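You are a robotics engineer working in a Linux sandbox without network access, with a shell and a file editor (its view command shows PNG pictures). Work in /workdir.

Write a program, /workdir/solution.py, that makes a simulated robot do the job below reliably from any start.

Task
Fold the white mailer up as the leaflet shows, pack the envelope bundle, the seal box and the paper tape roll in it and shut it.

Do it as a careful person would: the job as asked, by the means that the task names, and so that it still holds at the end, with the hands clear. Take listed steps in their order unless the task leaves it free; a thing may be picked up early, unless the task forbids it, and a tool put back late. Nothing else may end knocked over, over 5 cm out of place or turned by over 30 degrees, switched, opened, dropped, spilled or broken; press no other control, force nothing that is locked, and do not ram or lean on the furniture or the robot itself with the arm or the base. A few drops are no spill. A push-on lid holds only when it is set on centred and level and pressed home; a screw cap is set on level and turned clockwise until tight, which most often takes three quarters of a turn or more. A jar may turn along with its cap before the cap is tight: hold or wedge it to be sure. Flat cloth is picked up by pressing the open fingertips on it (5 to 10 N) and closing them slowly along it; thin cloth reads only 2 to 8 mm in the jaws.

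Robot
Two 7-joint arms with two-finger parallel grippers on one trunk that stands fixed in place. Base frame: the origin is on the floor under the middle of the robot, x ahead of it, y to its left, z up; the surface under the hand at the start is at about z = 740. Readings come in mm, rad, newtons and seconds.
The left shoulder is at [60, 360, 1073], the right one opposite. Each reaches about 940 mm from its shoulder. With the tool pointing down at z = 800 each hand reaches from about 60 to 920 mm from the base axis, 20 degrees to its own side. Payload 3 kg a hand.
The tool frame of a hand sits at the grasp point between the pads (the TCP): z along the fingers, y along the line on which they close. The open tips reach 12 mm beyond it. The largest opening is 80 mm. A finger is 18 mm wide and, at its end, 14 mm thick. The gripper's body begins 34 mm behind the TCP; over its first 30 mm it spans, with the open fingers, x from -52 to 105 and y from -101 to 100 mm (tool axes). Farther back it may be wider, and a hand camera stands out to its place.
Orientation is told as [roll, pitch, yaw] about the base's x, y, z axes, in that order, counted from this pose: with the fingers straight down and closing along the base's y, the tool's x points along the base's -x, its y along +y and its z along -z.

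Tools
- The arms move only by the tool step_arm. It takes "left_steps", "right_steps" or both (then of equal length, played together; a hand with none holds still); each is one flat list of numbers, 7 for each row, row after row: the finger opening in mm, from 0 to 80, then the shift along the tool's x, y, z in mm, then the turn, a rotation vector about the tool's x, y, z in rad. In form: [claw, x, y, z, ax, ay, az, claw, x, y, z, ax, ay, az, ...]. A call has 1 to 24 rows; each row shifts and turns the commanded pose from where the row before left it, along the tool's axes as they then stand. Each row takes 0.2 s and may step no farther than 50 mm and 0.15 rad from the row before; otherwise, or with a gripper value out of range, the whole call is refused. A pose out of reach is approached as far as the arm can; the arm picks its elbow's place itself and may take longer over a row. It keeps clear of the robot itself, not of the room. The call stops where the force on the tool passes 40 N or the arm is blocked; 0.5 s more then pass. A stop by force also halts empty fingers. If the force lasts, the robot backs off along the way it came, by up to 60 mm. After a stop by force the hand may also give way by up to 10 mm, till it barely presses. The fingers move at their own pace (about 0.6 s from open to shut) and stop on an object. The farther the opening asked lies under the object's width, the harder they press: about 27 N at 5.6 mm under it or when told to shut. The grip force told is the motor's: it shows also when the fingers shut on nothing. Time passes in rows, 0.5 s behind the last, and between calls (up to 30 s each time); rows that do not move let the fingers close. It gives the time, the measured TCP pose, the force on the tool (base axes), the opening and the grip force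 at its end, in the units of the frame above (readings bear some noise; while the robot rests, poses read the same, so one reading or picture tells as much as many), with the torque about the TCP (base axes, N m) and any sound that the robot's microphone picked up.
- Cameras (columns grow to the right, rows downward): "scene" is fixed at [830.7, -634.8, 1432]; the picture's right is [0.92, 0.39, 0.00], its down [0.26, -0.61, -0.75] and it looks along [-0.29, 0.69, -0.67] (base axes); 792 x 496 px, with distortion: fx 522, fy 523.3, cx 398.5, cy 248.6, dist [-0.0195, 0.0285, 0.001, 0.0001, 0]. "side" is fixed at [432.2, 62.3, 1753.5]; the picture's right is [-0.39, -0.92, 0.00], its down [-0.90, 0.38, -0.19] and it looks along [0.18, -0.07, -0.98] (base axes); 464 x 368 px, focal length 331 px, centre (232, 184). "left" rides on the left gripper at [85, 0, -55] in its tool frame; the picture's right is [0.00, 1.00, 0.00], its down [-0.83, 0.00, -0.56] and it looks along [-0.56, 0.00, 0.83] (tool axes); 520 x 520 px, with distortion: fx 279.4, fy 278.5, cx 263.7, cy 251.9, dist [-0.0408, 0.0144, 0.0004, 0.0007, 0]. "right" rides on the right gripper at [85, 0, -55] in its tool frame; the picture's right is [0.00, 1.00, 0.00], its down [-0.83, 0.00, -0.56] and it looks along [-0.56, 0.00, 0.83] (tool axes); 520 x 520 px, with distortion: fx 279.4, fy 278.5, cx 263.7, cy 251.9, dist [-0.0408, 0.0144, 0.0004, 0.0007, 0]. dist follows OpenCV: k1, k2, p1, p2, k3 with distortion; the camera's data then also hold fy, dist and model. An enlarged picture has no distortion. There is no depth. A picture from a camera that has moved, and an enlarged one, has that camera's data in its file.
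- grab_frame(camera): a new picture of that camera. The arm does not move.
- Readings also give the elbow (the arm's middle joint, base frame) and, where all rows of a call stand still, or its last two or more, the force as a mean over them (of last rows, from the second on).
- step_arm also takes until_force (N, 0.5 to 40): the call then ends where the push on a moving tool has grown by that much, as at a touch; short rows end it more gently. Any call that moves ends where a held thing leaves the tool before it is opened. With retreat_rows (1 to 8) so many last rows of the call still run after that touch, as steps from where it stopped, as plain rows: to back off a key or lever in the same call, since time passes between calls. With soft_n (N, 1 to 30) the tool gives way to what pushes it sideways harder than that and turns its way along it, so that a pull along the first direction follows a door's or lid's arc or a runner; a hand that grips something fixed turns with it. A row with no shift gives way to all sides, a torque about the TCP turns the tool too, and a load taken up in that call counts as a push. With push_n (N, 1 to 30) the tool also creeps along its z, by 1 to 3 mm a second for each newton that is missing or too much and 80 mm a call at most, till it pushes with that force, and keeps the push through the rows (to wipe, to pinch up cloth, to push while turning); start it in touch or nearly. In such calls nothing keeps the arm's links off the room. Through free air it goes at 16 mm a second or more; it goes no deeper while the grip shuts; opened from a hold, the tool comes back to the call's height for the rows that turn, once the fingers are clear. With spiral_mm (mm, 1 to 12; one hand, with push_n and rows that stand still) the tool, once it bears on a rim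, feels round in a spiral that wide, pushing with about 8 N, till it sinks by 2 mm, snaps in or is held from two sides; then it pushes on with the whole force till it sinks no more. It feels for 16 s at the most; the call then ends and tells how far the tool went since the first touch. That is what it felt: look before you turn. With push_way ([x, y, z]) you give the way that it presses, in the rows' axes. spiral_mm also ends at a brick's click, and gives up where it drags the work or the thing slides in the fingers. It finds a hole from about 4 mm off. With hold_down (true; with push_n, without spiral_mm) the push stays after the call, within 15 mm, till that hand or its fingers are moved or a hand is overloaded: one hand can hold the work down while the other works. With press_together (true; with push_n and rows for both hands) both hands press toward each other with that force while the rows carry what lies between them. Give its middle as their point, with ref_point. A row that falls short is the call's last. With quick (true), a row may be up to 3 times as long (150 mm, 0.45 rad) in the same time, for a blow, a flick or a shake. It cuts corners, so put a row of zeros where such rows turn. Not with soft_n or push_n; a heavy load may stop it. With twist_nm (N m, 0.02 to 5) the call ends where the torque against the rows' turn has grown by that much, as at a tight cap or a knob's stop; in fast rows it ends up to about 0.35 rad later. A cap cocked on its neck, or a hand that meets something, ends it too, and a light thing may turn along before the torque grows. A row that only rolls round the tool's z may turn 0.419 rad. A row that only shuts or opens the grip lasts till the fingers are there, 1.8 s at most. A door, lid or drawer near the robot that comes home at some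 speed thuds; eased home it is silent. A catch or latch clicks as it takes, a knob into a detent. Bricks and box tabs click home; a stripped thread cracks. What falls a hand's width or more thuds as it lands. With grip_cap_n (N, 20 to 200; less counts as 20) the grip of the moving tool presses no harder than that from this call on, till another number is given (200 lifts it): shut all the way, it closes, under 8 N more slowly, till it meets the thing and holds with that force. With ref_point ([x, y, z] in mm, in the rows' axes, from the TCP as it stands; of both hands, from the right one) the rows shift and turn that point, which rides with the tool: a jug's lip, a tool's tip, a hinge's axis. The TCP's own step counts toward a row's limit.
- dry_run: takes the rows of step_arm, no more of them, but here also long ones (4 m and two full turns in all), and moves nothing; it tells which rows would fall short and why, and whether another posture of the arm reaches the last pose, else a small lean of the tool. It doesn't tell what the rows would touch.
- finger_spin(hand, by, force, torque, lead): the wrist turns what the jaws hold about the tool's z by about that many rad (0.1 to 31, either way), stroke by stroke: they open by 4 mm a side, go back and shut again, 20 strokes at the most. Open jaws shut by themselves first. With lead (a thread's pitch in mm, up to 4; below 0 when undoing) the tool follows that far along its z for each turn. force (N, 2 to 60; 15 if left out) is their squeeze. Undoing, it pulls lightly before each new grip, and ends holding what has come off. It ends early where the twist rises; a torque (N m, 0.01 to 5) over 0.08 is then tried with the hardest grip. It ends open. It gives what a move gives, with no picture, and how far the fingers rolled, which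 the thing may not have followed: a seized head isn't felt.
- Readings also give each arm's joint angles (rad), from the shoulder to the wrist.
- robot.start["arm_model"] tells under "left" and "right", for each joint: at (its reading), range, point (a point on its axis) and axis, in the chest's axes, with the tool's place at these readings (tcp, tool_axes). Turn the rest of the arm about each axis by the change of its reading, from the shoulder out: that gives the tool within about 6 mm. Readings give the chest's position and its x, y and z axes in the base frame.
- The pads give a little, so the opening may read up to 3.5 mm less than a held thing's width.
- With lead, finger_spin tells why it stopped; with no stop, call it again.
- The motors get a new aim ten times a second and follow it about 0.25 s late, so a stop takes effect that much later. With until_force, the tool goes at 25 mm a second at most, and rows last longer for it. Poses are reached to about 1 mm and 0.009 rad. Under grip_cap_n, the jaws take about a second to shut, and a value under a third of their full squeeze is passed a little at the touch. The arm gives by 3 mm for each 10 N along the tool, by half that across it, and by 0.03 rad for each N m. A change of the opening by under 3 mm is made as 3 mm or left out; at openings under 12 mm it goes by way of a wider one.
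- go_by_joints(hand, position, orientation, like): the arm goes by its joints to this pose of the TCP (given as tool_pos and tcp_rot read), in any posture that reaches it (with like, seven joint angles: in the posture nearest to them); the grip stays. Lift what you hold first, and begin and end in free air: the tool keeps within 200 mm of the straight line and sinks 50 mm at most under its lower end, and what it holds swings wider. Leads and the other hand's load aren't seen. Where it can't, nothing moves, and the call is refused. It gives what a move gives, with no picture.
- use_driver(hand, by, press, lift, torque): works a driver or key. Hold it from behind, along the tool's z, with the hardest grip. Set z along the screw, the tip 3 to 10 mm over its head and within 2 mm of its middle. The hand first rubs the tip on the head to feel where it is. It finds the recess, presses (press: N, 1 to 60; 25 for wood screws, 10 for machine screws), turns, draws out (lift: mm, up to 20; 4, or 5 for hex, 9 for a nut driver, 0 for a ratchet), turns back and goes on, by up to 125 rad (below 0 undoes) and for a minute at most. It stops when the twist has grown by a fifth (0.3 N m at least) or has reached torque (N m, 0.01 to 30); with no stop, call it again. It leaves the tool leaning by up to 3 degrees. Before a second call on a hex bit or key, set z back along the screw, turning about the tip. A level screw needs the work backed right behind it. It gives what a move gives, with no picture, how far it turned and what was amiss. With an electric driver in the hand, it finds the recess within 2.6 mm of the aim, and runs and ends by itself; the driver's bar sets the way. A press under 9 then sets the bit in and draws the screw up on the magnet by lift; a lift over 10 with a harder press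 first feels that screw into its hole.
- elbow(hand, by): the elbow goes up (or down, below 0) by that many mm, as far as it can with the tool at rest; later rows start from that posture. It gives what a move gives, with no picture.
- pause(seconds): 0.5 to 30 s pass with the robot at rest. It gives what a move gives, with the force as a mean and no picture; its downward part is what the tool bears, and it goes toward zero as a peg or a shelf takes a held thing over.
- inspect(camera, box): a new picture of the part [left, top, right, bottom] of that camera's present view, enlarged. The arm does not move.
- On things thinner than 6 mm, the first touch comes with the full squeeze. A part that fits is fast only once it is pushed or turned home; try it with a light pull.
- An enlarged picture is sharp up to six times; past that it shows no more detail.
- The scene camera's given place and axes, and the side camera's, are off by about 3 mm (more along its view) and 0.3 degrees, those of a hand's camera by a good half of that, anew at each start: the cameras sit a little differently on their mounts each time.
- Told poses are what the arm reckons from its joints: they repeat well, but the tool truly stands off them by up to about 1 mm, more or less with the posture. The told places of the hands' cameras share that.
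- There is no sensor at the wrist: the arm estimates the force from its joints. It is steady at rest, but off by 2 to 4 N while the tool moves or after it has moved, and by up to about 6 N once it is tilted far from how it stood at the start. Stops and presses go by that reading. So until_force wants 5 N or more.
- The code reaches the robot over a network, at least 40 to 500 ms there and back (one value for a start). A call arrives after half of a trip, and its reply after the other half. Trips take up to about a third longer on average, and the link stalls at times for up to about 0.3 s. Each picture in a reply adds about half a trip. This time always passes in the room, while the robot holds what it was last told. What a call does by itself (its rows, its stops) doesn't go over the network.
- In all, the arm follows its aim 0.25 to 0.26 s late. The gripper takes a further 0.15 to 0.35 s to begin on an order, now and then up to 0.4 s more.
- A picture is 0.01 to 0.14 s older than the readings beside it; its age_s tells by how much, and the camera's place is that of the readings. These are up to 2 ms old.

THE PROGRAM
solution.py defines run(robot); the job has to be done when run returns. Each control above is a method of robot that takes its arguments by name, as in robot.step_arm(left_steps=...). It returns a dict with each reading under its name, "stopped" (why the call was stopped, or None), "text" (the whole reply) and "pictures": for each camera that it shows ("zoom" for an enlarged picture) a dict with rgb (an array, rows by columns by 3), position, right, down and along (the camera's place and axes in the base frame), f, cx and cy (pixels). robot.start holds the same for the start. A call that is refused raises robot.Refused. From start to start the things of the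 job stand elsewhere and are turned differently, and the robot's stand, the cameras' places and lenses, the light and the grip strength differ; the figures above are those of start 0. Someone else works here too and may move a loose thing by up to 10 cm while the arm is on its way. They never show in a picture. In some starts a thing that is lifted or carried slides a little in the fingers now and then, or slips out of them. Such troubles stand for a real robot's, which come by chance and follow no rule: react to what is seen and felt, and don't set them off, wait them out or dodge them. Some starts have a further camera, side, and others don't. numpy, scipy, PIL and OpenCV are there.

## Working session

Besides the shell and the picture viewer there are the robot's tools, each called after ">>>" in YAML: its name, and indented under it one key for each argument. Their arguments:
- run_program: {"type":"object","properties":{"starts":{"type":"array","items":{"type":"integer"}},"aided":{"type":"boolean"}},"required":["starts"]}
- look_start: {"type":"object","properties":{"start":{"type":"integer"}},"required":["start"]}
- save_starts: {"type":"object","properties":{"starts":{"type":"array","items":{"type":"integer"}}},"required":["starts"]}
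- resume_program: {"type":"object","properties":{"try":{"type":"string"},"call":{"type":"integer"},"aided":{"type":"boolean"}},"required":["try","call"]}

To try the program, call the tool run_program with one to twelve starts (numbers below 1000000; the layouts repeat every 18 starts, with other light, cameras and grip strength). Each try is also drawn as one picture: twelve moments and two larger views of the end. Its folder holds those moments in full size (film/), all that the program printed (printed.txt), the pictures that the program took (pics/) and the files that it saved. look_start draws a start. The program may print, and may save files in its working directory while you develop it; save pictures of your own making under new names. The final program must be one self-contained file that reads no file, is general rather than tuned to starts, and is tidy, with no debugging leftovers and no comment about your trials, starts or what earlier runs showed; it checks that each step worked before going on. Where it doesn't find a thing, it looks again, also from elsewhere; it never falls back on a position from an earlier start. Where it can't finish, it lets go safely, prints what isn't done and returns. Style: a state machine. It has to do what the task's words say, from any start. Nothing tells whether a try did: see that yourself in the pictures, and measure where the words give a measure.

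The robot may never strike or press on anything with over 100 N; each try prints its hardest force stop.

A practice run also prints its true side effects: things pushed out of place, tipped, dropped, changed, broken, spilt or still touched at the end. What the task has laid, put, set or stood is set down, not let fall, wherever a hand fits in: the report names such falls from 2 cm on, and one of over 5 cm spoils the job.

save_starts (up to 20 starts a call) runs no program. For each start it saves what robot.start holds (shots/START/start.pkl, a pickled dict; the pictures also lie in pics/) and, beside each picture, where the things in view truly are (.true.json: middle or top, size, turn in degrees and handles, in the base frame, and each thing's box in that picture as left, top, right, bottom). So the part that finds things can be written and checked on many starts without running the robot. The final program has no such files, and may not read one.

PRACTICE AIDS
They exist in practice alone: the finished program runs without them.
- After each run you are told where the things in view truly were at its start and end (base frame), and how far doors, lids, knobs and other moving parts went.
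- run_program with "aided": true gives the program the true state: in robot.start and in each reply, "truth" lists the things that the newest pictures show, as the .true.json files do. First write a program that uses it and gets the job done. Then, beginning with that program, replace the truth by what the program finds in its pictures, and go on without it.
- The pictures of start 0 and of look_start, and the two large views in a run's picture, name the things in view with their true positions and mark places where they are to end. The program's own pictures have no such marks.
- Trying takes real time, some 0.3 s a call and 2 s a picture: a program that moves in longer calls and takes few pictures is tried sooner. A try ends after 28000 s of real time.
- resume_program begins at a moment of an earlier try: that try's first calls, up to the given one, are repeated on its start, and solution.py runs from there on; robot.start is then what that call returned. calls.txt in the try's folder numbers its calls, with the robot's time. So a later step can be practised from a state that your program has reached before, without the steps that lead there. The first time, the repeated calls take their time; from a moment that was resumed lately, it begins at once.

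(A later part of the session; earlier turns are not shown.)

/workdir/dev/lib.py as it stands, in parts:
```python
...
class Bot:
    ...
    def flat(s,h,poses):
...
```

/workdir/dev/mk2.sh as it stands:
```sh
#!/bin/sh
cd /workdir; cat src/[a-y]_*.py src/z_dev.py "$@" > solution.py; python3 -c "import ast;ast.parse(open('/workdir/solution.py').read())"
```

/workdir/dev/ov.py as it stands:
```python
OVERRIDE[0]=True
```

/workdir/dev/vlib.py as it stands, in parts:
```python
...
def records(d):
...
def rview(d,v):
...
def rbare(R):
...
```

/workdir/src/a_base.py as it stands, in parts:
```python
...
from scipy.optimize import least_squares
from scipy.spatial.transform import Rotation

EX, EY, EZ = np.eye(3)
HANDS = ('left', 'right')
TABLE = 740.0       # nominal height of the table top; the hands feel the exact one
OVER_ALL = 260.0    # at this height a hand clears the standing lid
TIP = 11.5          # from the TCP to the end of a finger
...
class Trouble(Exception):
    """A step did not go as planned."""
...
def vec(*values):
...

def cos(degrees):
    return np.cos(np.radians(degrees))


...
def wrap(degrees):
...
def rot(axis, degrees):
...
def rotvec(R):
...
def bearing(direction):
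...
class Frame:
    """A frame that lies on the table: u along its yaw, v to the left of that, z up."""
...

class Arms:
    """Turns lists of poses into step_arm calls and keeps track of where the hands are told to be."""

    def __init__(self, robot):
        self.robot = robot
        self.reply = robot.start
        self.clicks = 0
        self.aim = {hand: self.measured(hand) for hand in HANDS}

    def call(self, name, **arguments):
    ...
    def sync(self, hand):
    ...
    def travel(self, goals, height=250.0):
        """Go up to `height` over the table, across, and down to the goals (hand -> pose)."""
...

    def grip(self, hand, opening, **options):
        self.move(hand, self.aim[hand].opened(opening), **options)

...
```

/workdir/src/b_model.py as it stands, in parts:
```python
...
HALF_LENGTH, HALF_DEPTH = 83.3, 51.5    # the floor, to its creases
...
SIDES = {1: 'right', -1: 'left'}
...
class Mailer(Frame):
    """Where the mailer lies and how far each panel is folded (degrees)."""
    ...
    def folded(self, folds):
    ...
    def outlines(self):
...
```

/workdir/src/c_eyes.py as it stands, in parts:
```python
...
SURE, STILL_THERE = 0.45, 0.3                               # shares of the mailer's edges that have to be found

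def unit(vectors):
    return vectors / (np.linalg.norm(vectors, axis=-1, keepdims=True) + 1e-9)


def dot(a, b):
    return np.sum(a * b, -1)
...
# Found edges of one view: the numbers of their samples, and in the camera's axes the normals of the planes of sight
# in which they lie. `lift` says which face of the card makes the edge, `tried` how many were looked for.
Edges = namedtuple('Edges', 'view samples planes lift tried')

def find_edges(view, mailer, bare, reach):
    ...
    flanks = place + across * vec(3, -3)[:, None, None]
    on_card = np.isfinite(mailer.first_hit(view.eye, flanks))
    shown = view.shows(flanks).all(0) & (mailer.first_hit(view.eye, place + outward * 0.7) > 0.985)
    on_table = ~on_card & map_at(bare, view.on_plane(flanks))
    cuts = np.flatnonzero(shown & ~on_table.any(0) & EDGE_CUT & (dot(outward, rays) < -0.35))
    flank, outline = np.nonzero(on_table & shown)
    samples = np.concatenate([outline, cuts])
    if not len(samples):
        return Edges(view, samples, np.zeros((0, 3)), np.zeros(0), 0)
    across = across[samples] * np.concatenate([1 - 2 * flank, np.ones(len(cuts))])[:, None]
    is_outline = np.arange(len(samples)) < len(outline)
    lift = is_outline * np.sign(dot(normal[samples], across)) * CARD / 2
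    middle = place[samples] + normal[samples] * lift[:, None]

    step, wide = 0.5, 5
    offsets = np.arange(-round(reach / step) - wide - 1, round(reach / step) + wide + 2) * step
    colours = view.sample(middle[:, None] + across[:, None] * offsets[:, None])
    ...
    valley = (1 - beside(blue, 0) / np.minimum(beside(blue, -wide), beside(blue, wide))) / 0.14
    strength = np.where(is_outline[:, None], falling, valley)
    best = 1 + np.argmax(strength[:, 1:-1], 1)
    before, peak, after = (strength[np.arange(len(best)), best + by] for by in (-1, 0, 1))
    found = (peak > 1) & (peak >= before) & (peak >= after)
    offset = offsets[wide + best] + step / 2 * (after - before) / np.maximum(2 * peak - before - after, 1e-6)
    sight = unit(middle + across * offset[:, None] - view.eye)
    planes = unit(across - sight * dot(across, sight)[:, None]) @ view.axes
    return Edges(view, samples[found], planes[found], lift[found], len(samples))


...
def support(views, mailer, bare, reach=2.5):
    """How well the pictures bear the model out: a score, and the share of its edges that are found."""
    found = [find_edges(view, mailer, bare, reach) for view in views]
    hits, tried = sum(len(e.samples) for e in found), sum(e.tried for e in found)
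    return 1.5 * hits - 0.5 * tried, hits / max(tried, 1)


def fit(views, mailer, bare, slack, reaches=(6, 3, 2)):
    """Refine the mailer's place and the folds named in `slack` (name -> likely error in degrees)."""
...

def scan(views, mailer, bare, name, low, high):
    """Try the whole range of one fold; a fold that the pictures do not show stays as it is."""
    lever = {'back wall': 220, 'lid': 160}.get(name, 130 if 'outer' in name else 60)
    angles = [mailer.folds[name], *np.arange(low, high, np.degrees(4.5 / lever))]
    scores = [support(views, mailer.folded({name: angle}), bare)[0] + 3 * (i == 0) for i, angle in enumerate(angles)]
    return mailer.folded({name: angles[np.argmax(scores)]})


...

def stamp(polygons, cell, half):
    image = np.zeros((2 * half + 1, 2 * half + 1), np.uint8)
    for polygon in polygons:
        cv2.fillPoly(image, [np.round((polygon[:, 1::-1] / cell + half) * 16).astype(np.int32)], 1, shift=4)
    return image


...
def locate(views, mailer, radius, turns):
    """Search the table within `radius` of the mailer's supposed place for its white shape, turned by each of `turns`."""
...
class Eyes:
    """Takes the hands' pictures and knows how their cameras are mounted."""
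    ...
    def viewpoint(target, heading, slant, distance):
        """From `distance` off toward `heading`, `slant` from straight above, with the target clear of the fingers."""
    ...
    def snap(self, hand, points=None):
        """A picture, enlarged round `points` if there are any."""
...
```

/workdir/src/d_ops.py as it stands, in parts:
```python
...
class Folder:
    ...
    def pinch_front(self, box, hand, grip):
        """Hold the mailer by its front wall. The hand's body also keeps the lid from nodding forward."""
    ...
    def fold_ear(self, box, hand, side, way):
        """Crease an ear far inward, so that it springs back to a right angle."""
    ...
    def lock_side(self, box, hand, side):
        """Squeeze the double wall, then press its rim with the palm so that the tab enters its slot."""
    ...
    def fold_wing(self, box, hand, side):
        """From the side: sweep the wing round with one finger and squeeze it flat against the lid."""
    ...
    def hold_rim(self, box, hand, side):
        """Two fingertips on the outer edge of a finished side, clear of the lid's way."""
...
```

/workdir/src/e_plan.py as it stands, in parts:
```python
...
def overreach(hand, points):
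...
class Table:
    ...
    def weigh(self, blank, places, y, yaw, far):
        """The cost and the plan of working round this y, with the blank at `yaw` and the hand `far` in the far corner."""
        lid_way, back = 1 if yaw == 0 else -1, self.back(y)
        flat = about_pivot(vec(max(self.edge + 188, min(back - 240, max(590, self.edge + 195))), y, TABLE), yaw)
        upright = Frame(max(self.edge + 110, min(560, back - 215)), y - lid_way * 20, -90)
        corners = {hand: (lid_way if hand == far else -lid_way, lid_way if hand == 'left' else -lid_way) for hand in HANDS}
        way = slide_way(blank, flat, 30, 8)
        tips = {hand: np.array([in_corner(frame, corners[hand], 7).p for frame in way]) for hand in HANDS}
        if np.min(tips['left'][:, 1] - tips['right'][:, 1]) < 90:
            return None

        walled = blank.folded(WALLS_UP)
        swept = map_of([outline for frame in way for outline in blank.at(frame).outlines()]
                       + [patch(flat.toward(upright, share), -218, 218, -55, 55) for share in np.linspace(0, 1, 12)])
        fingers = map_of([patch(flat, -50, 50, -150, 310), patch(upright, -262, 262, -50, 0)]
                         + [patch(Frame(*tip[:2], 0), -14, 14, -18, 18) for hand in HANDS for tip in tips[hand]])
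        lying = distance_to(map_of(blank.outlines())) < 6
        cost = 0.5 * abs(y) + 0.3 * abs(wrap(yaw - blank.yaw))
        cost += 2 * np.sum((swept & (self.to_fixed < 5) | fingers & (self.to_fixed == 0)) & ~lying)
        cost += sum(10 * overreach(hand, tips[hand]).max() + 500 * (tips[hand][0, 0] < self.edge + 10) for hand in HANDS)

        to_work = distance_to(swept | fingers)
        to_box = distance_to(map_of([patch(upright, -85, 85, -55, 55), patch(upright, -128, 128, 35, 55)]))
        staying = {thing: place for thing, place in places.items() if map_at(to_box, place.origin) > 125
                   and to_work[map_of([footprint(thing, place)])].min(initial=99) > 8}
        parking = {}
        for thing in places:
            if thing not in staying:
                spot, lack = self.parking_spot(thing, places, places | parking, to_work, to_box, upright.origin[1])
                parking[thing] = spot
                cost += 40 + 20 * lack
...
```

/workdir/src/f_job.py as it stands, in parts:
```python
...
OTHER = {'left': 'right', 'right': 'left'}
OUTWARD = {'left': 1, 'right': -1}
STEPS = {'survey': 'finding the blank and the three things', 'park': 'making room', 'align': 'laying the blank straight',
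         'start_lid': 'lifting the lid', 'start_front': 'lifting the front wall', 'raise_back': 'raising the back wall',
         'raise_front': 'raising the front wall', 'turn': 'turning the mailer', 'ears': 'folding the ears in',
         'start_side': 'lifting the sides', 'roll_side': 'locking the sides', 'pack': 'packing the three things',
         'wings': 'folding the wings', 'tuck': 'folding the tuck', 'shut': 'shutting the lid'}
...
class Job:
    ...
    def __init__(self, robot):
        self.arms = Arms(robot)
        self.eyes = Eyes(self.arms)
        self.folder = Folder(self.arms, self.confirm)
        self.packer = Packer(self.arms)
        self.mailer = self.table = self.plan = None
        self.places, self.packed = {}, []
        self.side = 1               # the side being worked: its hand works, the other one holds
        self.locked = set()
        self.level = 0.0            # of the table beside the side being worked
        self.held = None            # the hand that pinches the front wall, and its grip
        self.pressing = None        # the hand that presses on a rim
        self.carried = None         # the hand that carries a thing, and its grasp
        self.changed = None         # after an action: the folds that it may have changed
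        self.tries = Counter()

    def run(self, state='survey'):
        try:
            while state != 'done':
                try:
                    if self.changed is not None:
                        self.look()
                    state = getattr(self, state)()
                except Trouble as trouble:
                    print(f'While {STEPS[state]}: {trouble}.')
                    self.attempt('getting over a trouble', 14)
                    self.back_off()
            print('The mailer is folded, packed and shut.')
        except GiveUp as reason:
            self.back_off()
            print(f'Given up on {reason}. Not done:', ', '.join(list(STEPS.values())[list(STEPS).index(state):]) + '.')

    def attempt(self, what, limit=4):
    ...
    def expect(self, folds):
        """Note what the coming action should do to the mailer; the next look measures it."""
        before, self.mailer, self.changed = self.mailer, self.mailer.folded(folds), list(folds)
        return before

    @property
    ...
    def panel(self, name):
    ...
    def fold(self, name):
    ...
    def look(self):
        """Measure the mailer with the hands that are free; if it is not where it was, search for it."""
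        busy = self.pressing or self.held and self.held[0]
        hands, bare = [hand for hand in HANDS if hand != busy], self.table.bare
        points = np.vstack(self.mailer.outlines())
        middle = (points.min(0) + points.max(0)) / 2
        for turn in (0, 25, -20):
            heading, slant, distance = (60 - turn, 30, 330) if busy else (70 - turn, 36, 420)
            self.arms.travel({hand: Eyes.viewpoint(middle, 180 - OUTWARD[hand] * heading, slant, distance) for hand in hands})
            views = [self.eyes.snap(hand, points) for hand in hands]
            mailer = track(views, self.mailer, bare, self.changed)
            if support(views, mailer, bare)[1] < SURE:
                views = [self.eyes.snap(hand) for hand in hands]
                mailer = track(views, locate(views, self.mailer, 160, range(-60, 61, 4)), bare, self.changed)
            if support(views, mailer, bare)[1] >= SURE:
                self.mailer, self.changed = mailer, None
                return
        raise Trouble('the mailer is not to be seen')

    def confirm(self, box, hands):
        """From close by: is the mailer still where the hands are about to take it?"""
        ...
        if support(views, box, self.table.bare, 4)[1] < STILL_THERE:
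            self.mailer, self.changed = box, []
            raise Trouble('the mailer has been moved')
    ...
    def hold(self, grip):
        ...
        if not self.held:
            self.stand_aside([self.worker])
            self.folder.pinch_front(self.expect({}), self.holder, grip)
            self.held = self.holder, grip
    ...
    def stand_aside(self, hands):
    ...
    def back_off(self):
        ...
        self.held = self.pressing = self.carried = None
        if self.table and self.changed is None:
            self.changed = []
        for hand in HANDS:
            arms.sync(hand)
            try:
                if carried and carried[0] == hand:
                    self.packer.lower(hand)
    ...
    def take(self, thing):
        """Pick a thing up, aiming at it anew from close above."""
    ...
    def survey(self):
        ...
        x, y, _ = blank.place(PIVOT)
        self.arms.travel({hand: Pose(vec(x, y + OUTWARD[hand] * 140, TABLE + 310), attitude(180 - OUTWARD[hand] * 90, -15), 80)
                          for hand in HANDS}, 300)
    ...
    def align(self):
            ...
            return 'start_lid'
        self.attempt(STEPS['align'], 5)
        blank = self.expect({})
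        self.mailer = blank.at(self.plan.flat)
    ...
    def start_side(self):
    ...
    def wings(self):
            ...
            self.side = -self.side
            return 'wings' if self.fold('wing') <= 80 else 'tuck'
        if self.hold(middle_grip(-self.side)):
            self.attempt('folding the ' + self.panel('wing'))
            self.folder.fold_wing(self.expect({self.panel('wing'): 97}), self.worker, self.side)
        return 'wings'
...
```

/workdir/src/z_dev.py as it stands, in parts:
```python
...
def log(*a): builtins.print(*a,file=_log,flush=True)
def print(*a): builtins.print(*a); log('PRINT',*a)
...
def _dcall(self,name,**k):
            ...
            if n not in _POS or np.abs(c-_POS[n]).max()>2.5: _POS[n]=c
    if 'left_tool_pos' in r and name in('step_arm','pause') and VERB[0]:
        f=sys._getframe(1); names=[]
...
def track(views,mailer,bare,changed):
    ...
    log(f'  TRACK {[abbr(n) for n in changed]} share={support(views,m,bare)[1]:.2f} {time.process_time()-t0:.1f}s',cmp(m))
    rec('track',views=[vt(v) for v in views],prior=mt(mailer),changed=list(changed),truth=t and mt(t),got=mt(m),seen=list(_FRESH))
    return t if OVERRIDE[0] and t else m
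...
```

```bash
cd /workdir && python3 - <<'EOF'
p='/workdir/src/a_base.py'; s=open(p).read()
s=s.replace("""HANDS = ('left', 'right')
""","""HANDS = ('left', 'right')
OUTWARD = {'left': 1, 'right': -1}
""")
s=s.replace("""def cos(degrees):""","""def unit(vectors):
    return vectors / (np.linalg.norm(vectors, axis=-1, keepdims=True) + 1e-9)


def cos(degrees):""")
s=s.replace("""class Arms:
""","""ELBOW_OUT = 64.0    # with its elbow swung out so far, a wrist stays well bent and away from the other arm


def arm_at(model, angles):
    \"\"\"The TCP's place, the tool's turn and the elbow's swing to the left, at these joint angles.\"\"\"
    R, shift, joints = np.eye(3), np.zeros(3), []
    for axis, point, at, angle in zip(model['axis'], model['point'], model['at'], angles):
        joints.append(R @ point + shift)
        turned = R @ rot(axis, np.degrees(angle - at))
        R, shift = turned, shift + (R - turned) @ point
    upper_arm, line = joints[3] - joints[0], unit(joints[4] - joints[0])
    up = unit(EZ - line * line[2])
    return R @ model['tcp'] + shift, R, bearing((upper_arm @ up, upper_arm @ np.cross(up, line)))


class Arms:
""")
s=s.replace("""    def grip(self, hand""","""    def set_elbow(self, hand, swing):
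        \"\"\"High in free air: swing the elbow out by this angle from straight up.\"\"\"
        model, now = self.robot.start['arm_model'][hand], vec(*self.reply[hand + '_joint angles'])
        place, R, _ = arm_at(model, now)

        def errors(angles):
            new_place, new_R, new_swing = arm_at(model, angles)
            return [*new_place - place, *200 * rotvec(R.T @ new_R), 3 * (OUTWARD[hand] * new_swing - swing)]

        guess = vec(-1.2, 1, 1.7, 2.2, -0.8, 1.3, -0.3) if swing else vec(0.3, 0, 0, 2.2, 0, 1, -0.5)
        like = least_squares(errors, guess, bounds=np.transpose(model['range'])).x
        if np.abs(like - now).max() > 0.2:
            self.call('go_by_joints', hand=hand, position=self.reply[hand + '_tool_pos'],
                      orientation=self.reply[hand + '_tcp_rot'], like=like.tolist())
            self.sync(hand)

    def grip(self, hand""")
open(p,'w').write(s)

p='/workdir/src/c_eyes.py'; s=open(p).read()
s=s.replace("""def unit(vectors):
    return vectors / (np.linalg.norm(vectors, axis=-1, keepdims=True) + 1e-9)


""","")
s=s.replace("""# in which they lie. `lift` says which face of the card makes the edge, `tried` how many were looked for.
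Edges = namedtuple('Edges', 'view samples planes lift tried')""","""# in which they lie. `lift` says which face of the card makes the edge. `hits` and `tried` count the samples found
# and looked for, with those that fall on one spot of the picture counted once.
Edges = namedtuple('Edges', 'view samples planes lift hits tried')""")
s=s.replace("np.zeros((0, 3)), np.zeros(0), 0)","np.zeros((0, 3)), np.zeros(0), 0, 0)")
s=s.replace("""    return Edges(view, samples[found], planes[found], lift[found], len(samples))""","""    spots = rays[samples] * np.linalg.norm(mailer.origin + EZ * 40 - view.eye)
    weights = 1 / np.maximum(0, 1 - cdist(spots, spots) / 6).sum(1)
    return Edges(view, samples[found], planes[found], lift[found], weights[found].sum(), weights.sum())""")
s=s.replace("hits, tried = sum(len(e.samples) for e in found), sum(e.tried for e in found)","hits, tried = sum(e.hits for e in found), sum(e.tried for e in found)")
a=s.index("def scan("); b=s.index("def stamp(")
s=s[:a]+'''def best_of(views, mailers, bare):
    """The mailer that the pictures bear out best; the first one, if they show no difference."""
    return mailers[np.argmax([support(views, mailer, bare)[0] + 1.5 * (i == 0) for i, mailer in enumerate(mailers)])]


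def track(views, mailer, bare, before):
    """Measure the mailer. It should be about as given; `before` has the earlier angles of the folds just worked."""
    slack = {name: 25 if name in before else 3 for name, angle in mailer.folds.items() if name in before or angle}
    expected, mailer = mailer.folds, fit(views, mailer, bare, slack, (10, 6, 3))
    if len(before) > 1:
        partly = [mailer.folded({name: angle + (expected[name] - angle) * share for name, angle in before.items()})
                  for share in np.linspace(0, 1, 41)]
        mailer = fit(views, best_of(views, [mailer, *partly], bare), bare, slack, (6, 3))
    for name, angle in before.items():
        lever = {'back wall': 220, 'lid': 160}.get(name, 130 if 'outer' in name else 60)
        angles = np.arange(min(angle, expected[name]) - 20, max(angle, expected[name]) + 25, np.degrees(4 / lever))
        mailer = best_of(views, [mailer] + [mailer.folded({name: angle}) for angle in angles], bare)
    return fit(views, mailer, bare, slack, (3, 2))


'''+s[b:]
open(p,'w').write(s)
p='/workdir/src/a_base.py'; s=open(p).read()
s=s.replace("from scipy.spatial.transform","from scipy.spatial.distance import cdist\nfrom scipy.spatial.transform"); open(p,'w').write(s)

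p='/workdir/src/e_plan.py'; s=open(p).read()
s=s.replace("upright = Frame(max(self.edge + 110, min(560, back - 215))","upright = Frame(max(self.edge + 90, min(545, back - 215))")
s=s.replace("""for hand in HANDS)

        to_work""","""for hand in HANDS)
        cost += 10 * overreach(SIDES[lid_way], flat.place((lid_way * 105, -HALF_DEPTH, 0)))

        to_work""")
open(p,'w').write(s)

p='/workdir/src/f_job.py'; s=open(p).read()
s=s.replace("OUTWARD = {'left': 1, 'right': -1}\n","")
s=s.replace("self.changed = None         # after an action: the folds that it may have changed","self.before = None          # after an action, till the next look: the earlier angles of the folds it worked")
s=s.replace("if self.changed is not None:","if self.before is not None:")
s=s.replace("""        before, self.mailer, self.changed = self.mailer, self.mailer.folded(folds), list(folds)
        return before
""","""        box, self.mailer = self.mailer, self.mailer.folded(folds)
        self.before = {name: box.folds[name] for name in folds}
        return box

    def begin(self, what, folds, leaning=None):
        \"\"\"Count the try and get the arms ready; the hand that will lean far to its side keeps its elbow up.\"\"\"
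        self.attempt(what)
        for hand in self.free_hands():
            self.arms.set_elbow(hand, 0 if hand == leaning else ELBOW_OUT)
        return self.expect(folds)

    def free_hands(self):
        return [hand for hand in HANDS if hand != self.pressing and not (self.held and hand == self.held[0])]
""")
a=s.index("        busy = self.pressing"); b=s.index("    def confirm(")
s=s[:a]+'''        hands, bare = self.free_hands(), self.table.bare
        points, earlier = (np.vstack(mailer.outlines()) for mailer in (self.mailer, self.mailer.folded(self.before)))
        moved = np.linalg.norm(points - earlier, axis=1) > 1
        points = np.vstack([points, earlier[moved]])
        middle = np.mean([(part.min(0) + part.max(0)) / 2 for part in (points, points[:len(moved)][moved]) if len(part)], 0)
        for turn in (0, 20, -20):
            heading, slant, distance = (70 - turn, 36, 420) if len(hands) == 2 else (52 - turn, 38, 340)
            self.arms.travel({hand: Eyes.viewpoint(middle, 180 - OUTWARD[hand] * heading, slant, distance) for hand in hands})
            views = [self.eyes.snap(hand, points) for hand in hands]
            mailer = track(views, self.mailer, bare, self.before)
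            if support(views, mailer, bare)[1] < SURE:
                views = [self.eyes.snap(hand) for hand in hands]
                mailer = track(views, locate(views, self.mailer, 160, range(-60, 61, 4)), bare, self.before)
            if support(views, mailer, bare)[1] >= SURE:
                self.mailer, self.before = mailer, None
                return
        raise Trouble('the mailer is not to be seen')

'''+s[b:]
s=s.replace("self.mailer, self.changed = box, []","self.mailer, self.before = box, {}")
s=s.replace("""        if self.table and self.changed is None:
            self.changed = []""","""        if self.table and self.before is None:
            self.before = {}""")
s=s.replace("""            self.stand_aside([self.worker])
            self.folder.pinch_front(self.expect({}), self.holder, grip)""","""            self.folder.pinch_front(self.begin(f'holding the front wall {grip[0]} mm from its middle', {}), self.holder, grip)""")
s=s.replace("""            self.stand_aside([self.worker])
            self.folder.hold_rim(self.expect({}), self.holder, -self.side)""","""            self.folder.hold_rim(self.begin('holding the rim', {}, self.holder), self.holder, -self.side)""")
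s=s.replace("y + OUTWARD[hand] * 140, TABLE + 310","y + OUTWARD[hand] * 160, TABLE + 310")
s=s.replace("""        self.attempt(STEPS['align'], 5)
        blank = self.expect({})""","""        blank = self.begin(STEPS['align'], {})""")
import re
s=re.sub(r"self\.attempt\(([^\n]*)\)\n\s*([^\n]*)self\.expect\((\{[^\n]*\})\)",lambda m: f"{m.group(2)}self.begin({m.group(1)}, {m.group(3)})" if 'expect({})' not in m.group(0) else m.group(0),s)
s=s.replace("{self.panel('wing'): 97})","{self.panel('wing'): 97}, self.worker)")
s=s.replace("""            return 'wings' if self.fold('wing') <= 80 else 'tuck'""","""            if self.fold('wing') <= 80:
                return 'wings'
            self.side = 1 if self.mailer.origin[1] < 0 else -1
            return 'tuck'""")
open(p,'w').write(s)
p='/workdir/src/z_dev.py'; s=open(p).read()
s=s.replace("changed=list(changed)","changed=dict(changed)")
s=s.replace("""    if 'left_tool_pos' in r and name in('step_arm','pause')""","""    if name=='go_by_joints': log(f"[{_N[0]}] {r['time_s']:.0f}s go_by_joints",k['hand'],vec(*k['like']),vec(*r[k['hand']+'_joint angles']),r['stopped'] or '')
    if 'left_tool_pos' in r and name in('step_arm','pause')""")
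open(p,'w').write(s)
EOF
sed -n '/    def align/,$p' src/f_job.py; cat > dev/v6.py <<'EOF'
# re-run track on recorded looks
exec(open('/workdir/dev/vlib.py').read())
def abbr(n): return ''.join(w[0] for w in n.split())
for d in sys.argv[1:]:
    d,_,only=d.partition(':'); R=records(d); bare=rbare(R)
    for kind,n,k in R:
        if kind=='track' and k['truth'] and (not only or str(n) in only.split(',')):
            V=[rview(d,v) for v in k['views']]; ch=k['changed']; ch=ch if isinstance(ch,dict) else dict.fromkeys(ch,0.)
            t0=time.time(); m=track(V,Mailer(*k['prior']),bare,ch); t=Mailer(*k['truth']); e=m.origin-t.origin
            print(d,n,f'{time.time()-t0:.1f}s sh={support(V,m,bare)[1]:.2f} d=({e[0]:.1f},{e[1]:.1f},{wrap(m.yaw-t.yaw):.1f})',' '.join(f"{abbr(x)}={a:.0f}/{t.folds[x]:.0f}"+('!!' if abs(a-t.folds[x])>8 else '') for x,a in m.folds.items() if x in ch or abs(a-t.folds[x])>2.5))
EOF
python3 dev/v6.py 046_start0
```

```text
    def align(self):
        x, y, _ = np.abs(self.mailer.origin - self.plan.flat.origin)
        if x < 10 and y < 20 and abs(wrap(self.mailer.yaw - self.plan.flat.yaw)) < 4:
            return 'start_lid'
        blank = self.begin(STEPS['align'], {})
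        self.mailer = blank.at(self.plan.flat)
        self.folder.slide(blank, self.plan.flat, self.plan.corners)
        return 'align'

    def start_lid(self):
        if self.mailer.height('tuck') > 5:
            return 'start_front'
        self.folder.start_lid(self.begin(STEPS['start_lid'], {'back wall': 0, 'lid': 4}), self.holder, self.worker)
        return 'start_lid'

    def start_front(self):
        if self.mailer.height('front wall') > 9:
            return 'raise_back'
        self.folder.start_front(self.begin(STEPS['start_front'], {'front wall': 17}), self.worker, self.holder, self.side)
        return 'start_front'

    def raise_back(self):
        if self.mailer.folds['back wall'] > 82:
            return 'raise_front'
        box = self.begin(STEPS['raise_back'], {'back wall': 91, 'lid': 9, 'right back ear': -19, 'left back ear': -19})
        self.folder.raise_back(box, self.holder, self.worker, self.side)
        return 'raise_back'

    def raise_front(self):
        if self.mailer.folds['front wall'] > 75:
            return 'turn'
        box = self.begin(STEPS['raise_front'], {'front wall': 86, 'right front ear': -8, 'left front ear': -8})
        self.folder.raise_front(box, self.worker, self.holder, self.side)
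        return 'raise_front'

    def turn(self):
        goal, grip = self.plan.upright, end_grip(-self.side)
        if np.linalg.norm(self.mailer.origin - goal.origin) < 20 and abs(wrap(self.mailer.yaw - goal.yaw)) < 8:
            return 'ears'
        self.attempt(STEPS['turn'])
        self.hold(grip)
        box = self.expect({})
        self.mailer = box.at(goal)
        self.folder.carry(box, goal, self.holder, grip)
        return 'turn'

    def ears(self):
        for name, way, rest in (('front ear', FRONT_EAR_WAY, 92), ('back ear', BACK_EAR_WAY, 85)):
            if self.fold(name) < 72:
                if self.hold(end_grip(-self.side)):
                    self.folder.fold_ear(self.begin('folding the ' + self.panel(name), {self.panel(name): rest}), self.worker, self.side, way)
                return 'ears'
        return 'start_side'

    def start_side(self):
        if self.mailer.height(self.panel('inner wall')) > 3.5:
            return 'roll_side'
        if self.hold(end_grip(-self.side)):
            self.level = self.folder.start_side(self.begin('lifting the ' + self.panel('side'), {self.panel('rim'): 5}), self.worker, self.side)
        return 'start_side'

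    def roll_side(self):
        if self.fold('outer wall') > 84 and self.fold('rim') + self.fold('inner wall') > 170:
            self.locked.add(self.side)
            self.side = -self.side
            return 'ears' if len(self.locked) < 2 else 'pack'
        if self.hold(end_grip(-self.side)):
            box = self.begin('locking the ' + self.panel('side'), {self.panel(name): 90 for name in ('outer wall', 'rim', 'inner wall')})
            self.mailer = self.mailer.folded({'back wall': 89, 'front wall': 89, self.panel('back ear'): 90, self.panel('front ear'): 90})
            self.folder.roll_side(box, self.worker, self.side, self.level)
            self.folder.lock_side(box, self.worker, self.side)
            self.folder.leave_side(box, self.worker, self.side)
        return 'roll_side'

    def pack(self):
        if len(self.packed) == len(THINGS):
            return 'wings'
        if self.held:
            self.let_go()
            return 'pack'
        thing, height = THINGS[len(self.packed)], CARD + sum(thing.height for thing in self.packed)
        self.attempt('packing the ' + thing.name, 5)
        hand, grasp = self.take(thing)
        box, side = self.expect({}), -OUTWARD[hand]
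        self.packer.bring(hand, grasp, box, side)
        self.packer.lay(hand, grasp, box, side, height)
        self.carried = None
        self.arms.travel({hand: Eyes.viewpoint(box.origin, 180 - OUTWARD[hand] * 20, 8, 340)})
        view = self.eyes.snap(hand, patch(box, -90, 90, -60, 60))
        if spot_thing([view], thing, box.origin, 45, height):
            self.packed.append(thing)
        return 'pack'

    def wings(self):
        if self.fold('wing') > 80:
            self.side = -self.side
            if self.fold('wing') <= 80:
                return 'wings'
            self.side = 1 if self.mailer.origin[1] < 0 else -1
            return 'tuck'
        if self.hold(middle_grip(-self.side)):
            self.folder.fold_wing(self.begin('folding the ' + self.panel('wing'), {self.panel('wing'): 97}, self.worker), self.worker, self.side)
        return 'wings'

    def press_rim(self):
        """Have the holder press on its rim; returns whether it did so already."""
        if self.pressing:
            return True
        if self.held:
            self.let_go()
        else:
            self.folder.hold_rim(self.begin('holding the rim', {}, self.holder), self.holder, -self.side)
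            self.pressing = self.holder
        return False

    def tuck(self):
        if self.mailer.folds['tuck'] > 45:
            return 'shut'
        if self.press_rim():
            box = self.begin(STEPS['tuck'], {'lid': -11, 'tuck': 60})
            self.folder.bend_tuck(box, self.worker, self.side, box.folds['lid'])
        return 'tuck'

    def shut(self):
        if self.mailer.folds['lid'] > 85:
            self.stand_aside(HANDS)
            return 'done'
        if self.press_rim():
            box = self.begin(STEPS['shut'], {'lid': 90, 'tuck': 90})
            self.folder.shut_lid(box, self.worker, self.side, box.folds['lid'], box.folds['tuck'])
            self.let_go()
        return 'shut'


def run(robot):
    Job(robot).run()
046_start0 59 0.1s sh=0.91 d=(-0.3,0.4,-0.1) 
046_start0 77 2.4s sh=0.91 d=(-0.8,0.4,-0.1) bw=1/0 l=2/3
046_start0 94 0.5s sh=0.91 d=(-0.1,-0.1,0.0) fw=16/16
046_start0 118 4.8s sh=0.85 d=(-0.3,-0.0,-0.1) bw=92/91 l=10/10 rbe=-20/-19 lbe=-20/-19
046_start0 139 2.2s sh=0.75 d=(0.1,-0.1,0.2) fw=84/85 rfe=-0/-1 lfe=-2/-1
046_start0 151 0.1s sh=0.52 d=(-1.1,-1.2,-0.0) bw=93/86
046_start0 160 0.5s sh=0.84 d=(-0.0,-0.5,0.2) rfe=89/88
046_start0 169 0.5s sh=0.83 d=(0.2,-1.1,0.1) rbe=84/84
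046_start0 180 0.3s sh=0.84 d=(0.3,-0.8,0.1) rr=-0/-0
046_start0 198 2.1s sh=0.64 d=(-0.9,-0.5,0.1) rfe=92/89 row=89/89 rr=1/85!! riw=194/94!!
046_start0 205 0.2s sh=0.85 d=(-1.1,0.1,-0.3) 
046_start0 215 0.1s sh=0.88 d=(-0.7,1.2,-0.2) 
046_start0 224 0.5s sh=0.88 d=(-1.0,0.3,-0.1) lfe=89/89
```

```bash
cd /workdir && sed -n '/STATE turn @139/,/STATE ears @198/p' runs/046_start0/log.txt | cut -c1-200 | grep -v 'feel\|look\|come_to\|stand_aside'
```

```text
STATE turn @139 side=1 held=None t=294
[142] 307s pinch_front:944 L[645 138 874]F[1 0 0]o50 | ([592.0, 64.0], -180.0, 0) bw=91 fw=85 lbe=-19 l=10  
[143] 308s pinch_front:944 L[645 138 833]F[0 0 0]o50 | ([592.0, 64.0], -180.0, 0) bw=91 fw=85 lbe=-19 l=10  
[144] 309s pinch_front:944 L[646 139 833]F[-1  0  0]o50 | ([592.0, 64.0], -180.0, 0) bw=91 fw=85 lbe=-19 l=10  
  CONFIRM share=0.41 d=(0.0,0.0,0.0) 
[146] 312s pinch_front:946 L[647 117 786]F[ 0  0 -1]o20 | ([592.0, 64.0], -180.0, 0) bw=88 fw=85 lbe=-19 l=10  
[147] 313s pinch_front:947 L[646 117 786]F[ 1  0 -1]o3 | ([592.0, 64.0], -180.0, 0) bw=86 fw=89 lbe=-19 l=10  
[148] 318s carry:957 L[508  95 787]F[0 2 2]o3 | ([561.0, 39.0], -90.0, 0) bw=86 fw=89 lbe=-19 l=10  
  TRACK [] share=0.70 0.1s d=(-1.1,-1.2,-0.0) bw=93/86
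STATE turn @151 side=1 held=('left', (-54, 20)) t=322
STATE ears @151 side=1 held=('left', (-54, 20)) t=322
[152] 327s fold_ear:966 R[ 478 -120  832]F[-1  2  2]o80 | ([561.0, 39.0], -90.0, 0) bw=86 fw=89 lbe=-19  
[153] 328s fold_ear:966 R[ 477 -120  833]F[0 2 2]o80 | ([561.0, 39.0], -90.0, 0) bw=86 fw=89 lbe=-19  
[154] 330s fold_ear:967 R[ 477 -119  788]F[-2  2  0]o80 | ([561.0, 39.0], -90.0, 0) bw=86 fw=89 lbe=-19  
[155] 334s fold_ear:968 R[534 -64 788]F[-1  0  0]o80 | ([561.0, 40.0], -90.0, 0) bw=84 fw=89 rbe=-19 rfe=154  
[156] 337s fold_ear:969  | ([561.0, 40.0], -90.0, 0) bw=84 fw=89 rbe=-19 rfe=154  
[157] 340s fold_ear:970 R[ 537 -107  832]F[-1  1 -2]o80 | ([561.0, 40.0], -90.0, 0) bw=84 fw=89 rbe=-19 rfe=88  
  TRACK ['rfe'] share=0.90 0.4s d=(-0.0,-0.6,0.2) rfe=-1/88!!
STATE ears @160 side=1 held=('left', (-54, 20)) t=345
[161] 350s fold_ear:966 R[ 619 -153  783]F[-2  3  1]o80 | ([561.0, 40.0], -90.0, 0) bw=83 fw=89 lbe=-19 rbe=-19  
[162] 350s fold_ear:966 R[ 618 -153  784]F[-2  2  1]o80 | ([561.0, 40.0], -90.0, 0) bw=83 fw=89 lbe=-19 rbe=-19  
[163] 353s fold_ear:967 R[ 683 -112  784]F[0 1 2]o80 | ([561.0, 40.0], -90.0, 0) bw=83 fw=89 lbe=-19 rbe=-19  
[164] 358s fold_ear:968 R[583 -62 788]F[-4  1  0]o80 | ([562.0, 41.0], -90.0, 0) bw=85 fw=88 rbe=149 rfe=88  
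[165] 362s fold_ear:969  | ([562.0, 40.0], -90.0, 0) bw=81 fw=88 rbe=147 rfe=88  
[166] 365s fold_ear:970 R[ 588 -117  833]F[-2  3  1]o80 | ([561.0, 40.0], -90.0, 0) bw=80 fw=89 rbe=84 rfe=88  
  TRACK ['rbe'] share=0.85 0.5s d=(0.2,-1.1,0.1) 
STATE ears @169 side=1 held=('left', (-54, 20)) t=371
STATE start_side @169 side=1 held=('left', (-54, 20)) t=371
[170] 376s start_side:976 R[ 527 -197  775]F[-1  1  1]o0 | ([561.0, 40.0], -90.0, 0) bw=80 fw=89 lbe=-19 rfe=88  
[171] 377s start_side:976 R[ 527 -197  776]F[0 2 0]o0 | ([561.0, 40.0], -90.0, 0) bw=81 fw=89 lbe=-19 rfe=88  
[175] 383s start_flap:868 R[ 528 -186  752]F[-2 -6  1]o0 | ([561.0, 42.0], -90.0, 0) bw=81 fw=89 lbe=-19 rfe=88  
[176] 386s start_flap:869 R[ 527 -161  817]F[ 0 -1  0]o0 | ([561.0, 41.0], -90.0, 0) bw=81 fw=89 lbe=-19 rfe=88 riw=14 row=11 rr=28  
[177] 388s start_flap:870 R[ 527 -203  757]F[-2  3  2]o0 | ([561.0, 40.0], -90.0, 0) bw=81 fw=89 lbe=-19 rfe=88 rr=7  
  TRACK ['rr'] share=0.86 0.6s d=(0.3,-0.8,0.1) 
STATE start_side @180 side=1 held=('left', (-54, 20)) t=394
STATE roll_side @180 side=1 held=('left', (-54, 20)) t=394
[181] 399s roll_side:995 R[ 552 -203  752]F[-2  4  1]o0 | ([561.0, 40.0], -90.0, 0) bw=81 fw=89 lbe=-19 rfe=88 rr=7  
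[182] 401s roll_side:996 R[ 553 -190  752]F[-2 -2  1]o0 | ([561.0, 41.0], -90.0, 0) bw=81 fw=89 lbe=-19 rfe=88 rr=7  
[183] 406s roll_side:997 R[553 -96 869]F[-3 -1  2]o80 | ([561.0, 40.0], -90.0, 0) bw=81 fw=89 rbe=84 rfe=88 riw=11 row=66 rr=41  
[184] 410s roll_side:998 R[552 -44 816]F[-2  2  4]o80 | ([561.0, 40.0], -90.0, 0) bw=81 fw=89 l=9 rbe=88 rfe=89 riw=12 row=86 rr=73  
[185] 411s roll_side:999 R[552 -39 808]F[-3  0  2]o80 | ([561.0, 40.0], -90.0, 0) bw=81 fw=89 l=9 rbe=90 rfe=89 riw=12 row=89 rr=80  
[186] 418s roll_side:1000 R[552 -40 786]F[-2  1  0]o9 | ([561.0, 41.0], -90.0, 0) bw=82 fw=89 rbe=90 rfe=90 riw=110 row=90 rr=70 STOP stopped in row 22 (right hand): the held thing left the tool; the 
[187] 419s roll_side:1000 R[552 -40 786]F[-2  4  1]o11 | ([561.0, 40.0], -90.0, 0) bw=82 fw=89 rbe=89 rfe=90 riw=106 row=90 rr=70 STOP stopped in row 1 (right hand): the held thing left the tool; the 
[188] 419s roll_side:1000 R[552 -41 786]F[-2  2  0]o9 | ([561.0, 41.0], -90.0, 0) bw=82 fw=89 rbe=90 rfe=90 riw=110 row=90 rr=70 STOP stopped in row 1 (right hand): the held thing left the tool; the c
[189] 420s roll_side:1000 R[552 -41 786]F[-3  4  0]o9 | ([561.0, 41.0], -90.0, 0) bw=82 fw=89 rbe=90 rfe=90 riw=110 row=90 rr=70  
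[190] 422s lock_side:1012 R[552 -40 786]F[-2  2  0]o9 | ([561.0, 41.0], -90.0, 0) bw=82 fw=89 rbe=90 rfe=90 riw=110 row=90 rr=70  
[191] 424s lock_side:1017 R[552 -40 786]F[-1  3  0]o12 | ([561.0, 40.0], -90.0, 0) bw=82 fw=89 rbe=89 rfe=89 riw=105 row=90 rr=70  
[192] 426s lock_side:1020 R[552 -40 777]F[-3 -1 10]o9 | ([561.0, 41.0], -90.0, 0) bw=82 fw=89 rbe=90 rfe=90 riw=110 row=90 rr=70  
[193] 428s lock_side:1021 R[552 -39 772]F[-9  0 19]o12 | ([561.0, 41.0], -90.0, 0) bw=82 fw=89 rbe=90 rfe=90 riw=95 row=90 rr=84  ['heard: click']
[194] 430s lock_side:1024 R[552 -40 778]F[-2  2  0]o60 | ([561.0, 40.0], -90.0, 0) bw=88 fw=89 rbe=89 rfe=89 riw=94 row=90 rr=85  
[195] 431s leave_side:1028 R[540 -40 844]F[-3  2  0]o60 | ([561.0, 40.0], -90.0, 0) fw=89 l=9 rbe=89 rfe=89 riw=94 row=90 rr=85  
  TRACK ['row', 'rr', 'riw'] share=0.79 2.0s d=(-0.9,-0.5,0.0) rr=0/85!! riw=-0/94!!
STATE roll_side @198 side=1 held=('left', (-54, 20)) t=436
STATE ears @198 side=-1 held=('left', (-54, 20)) t=436
```

```bash
cd /workdir && python3 - <<'EOF'
p='/workdir/src/c_eyes.py'; s=open(p).read()
s=s.replace("    if len(before) > 1:\n","    if sum(abs(expected[name] - angle) > 30 for name, angle in before.items()) > 1:\n")
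s=s.replace("""    for name, angle in before.items():
        lever""","""    for name, angle in before.items():
        if name.endswith(('rim', 'inner wall')):        # white on white once they are rolled in
            continue
        lever""")
open(p,'w').write(s)
p='/workdir/src/f_job.py'; s=open(p).read()
s=s.replace("""        self.before = {name: box.folds[name] for name in folds}
""","""        swaying = ['back wall', 'lid'] if box.folds['back wall'] > 45 and not self.locked else []
        self.before = {name: box.folds[name] for name in swaying + list(folds)}
""")
s=s.replace("""            self.level = self.folder.start_side(self.begin('lifting the ' + self.panel('side'), {self.panel('rim'): 5}), self.worker, self.side)
""","""            box = self.begin('lifting the ' + self.panel('side'), {self.panel('outer wall'): 0.5, self.panel('rim'): 5})
            self.level = self.folder.start_side(box, self.worker, self.side)
""")
s=s.replace("""        if self.fold('outer wall') > 84 and self.fold('rim') + self.fold('inner wall') > 170:
            self.locked.add(self.side)
""","""        if self.fold('outer wall') > 84 and self.side in self.locked:
""")
s=s.replace("""            self.folder.lock_side(box, self.worker, self.side)
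""","""            if self.folder.lock_side(box, self.worker, self.side):
                self.locked.add(self.side)
""")
s=s.replace("""                    self.folder.fold_ear(self.begin('folding the ' + self.panel(name), {self.panel(name): rest}), self.worker, self.side, way)
""","""                    box = self.begin('folding the ' + self.panel(name), {self.panel(name): rest})
                    self.folder.fold_ear(box, self.worker, self.side, way)
""")
s=s.replace("""            self.folder.fold_wing(self.begin('folding the ' + self.panel('wing'), {self.panel('wing'): 97}, self.worker), self.worker, self.side)
""","""            box = self.begin('folding the ' + self.panel('wing'), {self.panel('wing'): 97}, self.worker)
            self.folder.fold_wing(box, self.worker, self.side)
""")
s=s.replace("""        hand, grasp = self.take(thing)
        box, side""","""        for hand in HANDS:
            self.arms.set_elbow(hand, ELBOW_OUT)
        hand, grasp = self.take(thing)
        box, side""")
open(p,'w').write(s)
EOF
dev/mk2.sh dev/ov.py
```

```text
(no output)
```

>>> run_program:
  starts: [1,3]
  aided: true

```text
start 1: the program ran to its end; ended at 985 s after 504 calls; force stops 3, the hardest at 40 N; side effects: none; picture: runs/050_start1/film.png
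truly, at the start (base frame, mm): white mailer middle [687.0, -92.0, 741.0], turned 114.0 degrees; envelope bundle middle [528.0, 138.0, 748.0], turned 48.0 degrees; white mailer inside top [684.0, -94.0, 743.0], turned 114.0 degrees; seal box middle [698.0, 150.0, 748.0], turned -8.0 degrees; paper tape roll middle [697.0, -407.0, 748.0], turned 1.0 degrees; white mailer right inner wall middle [612.0, 76.0, 741.0], turned to -0.0 degrees (shut 90.0, open 0.0); white mailer right wall top middle [626.0, 45.0, 741.0], turned to -0.0 degrees (shut 90.0, open 0.0); white mailer right outer wall middle [640.0, 13.0, 741.0], turned to -0.0 degrees (shut 90.0, open 0.0); white mailer right back ear middle [571.0, -32.0, 741.0], turned to 0.0 degrees (shut 90.0, open 0.0); white mailer tuck flap middle [466.0, -191.0, 741.0], turned to -0.0 degrees (shut 90.0, open 0.0); white mailer lid middle [537.0, -159.0, 741.0], turned to -0.0 degrees (shut 90.0, open 0.0); white mailer left lid wing middle [576.0, -246.0, 741.0], turned to 0.0 degrees (shut 90.0, open 0.0); white mailer right lid wing middle [498.0, -72.0, 741.0], turned to 0.0 degrees (shut 90.0, open 0.0); white mailer right front ear middle [720.0, 35.0, 741.0], turned to -0.0 degrees (shut 90.0, open 0.0); white mailer back wall middle [611.0, -126.0, 741.0], turned to -0.0 degrees (shut 90.0, open 0.0); white mailer left back ear middle [654.0, -219.0, 741.0], turned to 0.0 degrees (shut 90.0, open 0.0)
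truly, at the end (base frame, mm): white mailer middle [551.0, -47.0, 741.0], turned -96.0 degrees; envelope bundle middle [557.0, -48.0, 751.0], turned 84.0 degrees; white mailer inside top [555.0, -47.0, 743.0], turned -96.0 degrees; seal box middle [551.0, -44.0, 768.0], turned -2.0 degrees; paper tape roll middle [547.0, -46.0, 784.0], turned -36.0 degrees; white mailer right wall top middle [542.0, -127.0, 805.0], turned to 84.9 degrees (shut 90.0, open 0.0); white mailer left wall top middle [559.0, 33.0, 805.0], turned to 88.7 degrees (shut 90.0, open 0.0); white mailer right front ear middle [513.0, -124.0, 772.0], turned to 89.4 degrees (shut 90.0, open 0.0); gusset envelope left flap middle [650.0, -480.0, 741.0], turned to -0.0 degrees (shut 90.0, open 0.0); white mailer left front ear middle [530.0, 36.0, 772.0], turned to 89.4 degrees (shut 90.0, open 0.0); white mailer right outer wall middle [542.0, -130.0, 773.0], turned to 89.6 degrees (shut 90.0, open 0.0); white mailer right inner wall middle [543.0, -123.0, 774.0], turned to 94.4 degrees (shut 90.0, open 0.0); white mailer left outer wall middle [560.0, 36.0, 773.0], turned to 89.6 degrees (shut 90.0, open 0.0); white mailer right lid wing middle [545.0, -116.0, 779.0], turned to 97.6 degrees (shut 90.0, open 0.0); gusset envelope bottom flap middle [533.0, -600.0, 741.0], turned to 0.0 degrees (shut 90.0, open 0.0); gusset envelope left gusset middle [650.0, -510.0, 741.0], turned to -0.0 degrees (shut 90.0, open 0.0)
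truly, parts that move: white mailer right inner wall turns from 90 (shut) to 0 (open) degrees: -0 at the start, -0.9 to 110 on the way, 94.4 at the end; white mailer right wall top turns from 90 (shut) to 0 (open) degrees: -0 at the start, -0.5 to 86.7 on the way, 84.9 at the end; white mailer right outer wall turns from 90 (shut) to 0 (open) degrees: -0 at the start, -0.2 to 89.9 on the way, 89.6 at the end; white mailer right back ear turns from 90 (shut) to 0 (open) degrees: 0 at the start, -44.2 to 148.5 on the way, 89.4 at the end; white mailer tuck flap turns from 90 (shut) to 0 (open) degrees: -0 at the start, -0.6 to 115.6 on the way, 88.1 at the end; white mailer lid turns from 90 (shut) to 0 (open) degrees: -0 at the start, -42.7 to 91.5 on the way, 91.5 at the end; white mailer left lid wing turns from 90 (shut) to 0 (open) degrees: 0 at the start, -0.9 to 167.8 on the way, 96.8 at the end; white mailer right lid wing turns from 90 (shut) to 0 (open) degrees: 0 at the start, -0.3 to 169.8 on the way, 97.6 at the end
While locking the sides: a hand is blocked.
The mailer is folded, packed and shut.

start 3: the program ran to its end; ended at 654 s after 252 calls; force stops 6, the hardest at 58 N; side effects: none; picture: runs/050_start3/film.png
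truly, at the start (base frame, mm): white mailer middle [667.0, -82.0, 741.0], turned 77.0 degrees; envelope bundle middle [720.0, 292.0, 748.0], turned 150.0 degrees; white mailer inside top [663.0, -81.0, 743.0], turned 77.0 degrees; seal box middle [467.0, 148.0, 748.0], turned 116.0 degrees; paper tape roll middle [523.0, -330.0, 748.0], turned 87.0 degrees; white mailer left lid wing middle [486.0, -139.0, 741.0], turned to 0.0 degrees (shut 90.0, open 0.0); white mailer right inner wall middle [707.0, 97.0, 741.0], turned to -0.0 degrees (shut 90.0, open 0.0); white mailer left back ear middle [565.0, -165.0, 741.0], turned to 0.0 degrees (shut 90.0, open 0.0); white mailer right wall top middle [700.0, 64.0, 741.0], turned to -0.0 degrees (shut 90.0, open 0.0); white mailer right back ear middle [610.0, 36.0, 741.0], turned to 0.0 degrees (shut 90.0, open 0.0); white mailer left inner wall middle [627.0, -262.0, 741.0], turned to -0.0 degrees (shut 90.0, open 0.0); white mailer left wall top middle [634.0, -229.0, 741.0], turned to -0.0 degrees (shut 90.0, open 0.0); white mailer right outer wall middle [692.0, 30.0, 741.0], turned to -0.0 degrees (shut 90.0, open 0.0); white mailer right lid wing middle [528.0, 46.0, 741.0], turned to 0.0 degrees (shut 90.0, open 0.0); white mailer left outer wall middle [642.0, -195.0, 741.0], turned to -0.0 degrees (shut 90.0, open 0.0); white mailer lid middle [507.0, -46.0, 741.0], turned to -0.0 degrees (shut 90.0, open 0.0)
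truly, at the end (base frame, mm): white mailer middle [547.0, -29.0, 741.0], turned -90.0 degrees; envelope bundle middle [720.0, 292.0, 748.0], turned 150.0 degrees; white mailer inside top [551.0, -29.0, 743.0], turned -90.0 degrees; seal box middle [441.0, 239.0, 748.0], turned 150.0 degrees; paper tape roll middle [523.0, -330.0, 748.0], turned 87.0 degrees; white mailer right front ear middle [492.0, -131.0, 771.0], turned to -5.0 degrees (shut 90.0, open 0.0); white mailer front wall middle [493.0, -29.0, 773.0], turned to 86.0 degrees (shut 90.0, open 0.0); white mailer right lid wing middle [607.0, -123.0, 854.0], turned to 0.0 degrees (shut 90.0, open 0.0); white mailer right outer wall middle [548.0, -144.0, 742.0], turned to 0.1 degrees (shut 90.0, open 0.0); white mailer lid middle [607.0, -28.0, 854.0], turned to 8.6 degrees (shut 90.0, open 0.0); white mailer right wall top middle [548.0, -178.0, 742.0], turned to -0.0 degrees (shut 90.0, open 0.0); white mailer right back ear middle [611.0, -129.0, 770.0], turned to -20.4 degrees (shut 90.0, open 0.0); white mailer back wall middle [603.0, -28.0, 773.0], turned to 82.2 degrees (shut 90.0, open 0.0); white mailer tuck flap middle [605.0, -28.0, 931.0], turned to 1.0 degrees (shut 90.0, open 0.0); white mailer right inner wall middle [548.0, -212.0, 742.0], turned to -0.0 degrees (shut 90.0, open 0.0); white mailer left front ear middle [516.0, 52.0, 773.0], turned to 87.4 degrees (shut 90.0, open 0.0)
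truly, parts that move: white mailer left lid wing turns from 90 (shut) to 0 (open) degrees: 0 at the start, 0 to 0.1 on the way, 0 at the end; white mailer right inner wall turns from 90 (shut) to 0 (open) degrees: -0 at the start, -0 to -0 on the way, -0 at the end; white mailer left back ear turns from 90 (shut) to 0 (open) degrees: 0 at the start, -41.2 to 150.1 on the way, 86.6 at the end; white mailer right wall top turns from 90 (shut) to 0 (open) degrees: -0 at the start, -0 to 0.1 on the way, -0 at the end; white mailer right back ear turns from 90 (shut) to 0 (open) degrees: 0 at the start, -41.2 to 0.1 on the way, -20.4 at the end; white mailer left inner wall turns from 90 (shut) to 0 (open) degrees: -0 at the start, -9.1 to 110.6 on the way, 7 at the end; white mailer left wall top turns from 90 (shut) to 0 (open) degrees: -0 at the start, -0.5 to 118.4 on the way, 71 at the end; white mailer right outer wall turns from 90 (shut) to 0 (open) degrees: -0 at the start, -0 to 0.3 on the way, 0.1 at the end
While locking the sides: a hand is blocked.
While locking the sides: a hand is blocked.
While locking the sides: a hand is blocked.
Given up on locking the left side. Not done: locking the sides, packing the three things, folding the wings, folding the tuck, shutting the lid.
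```

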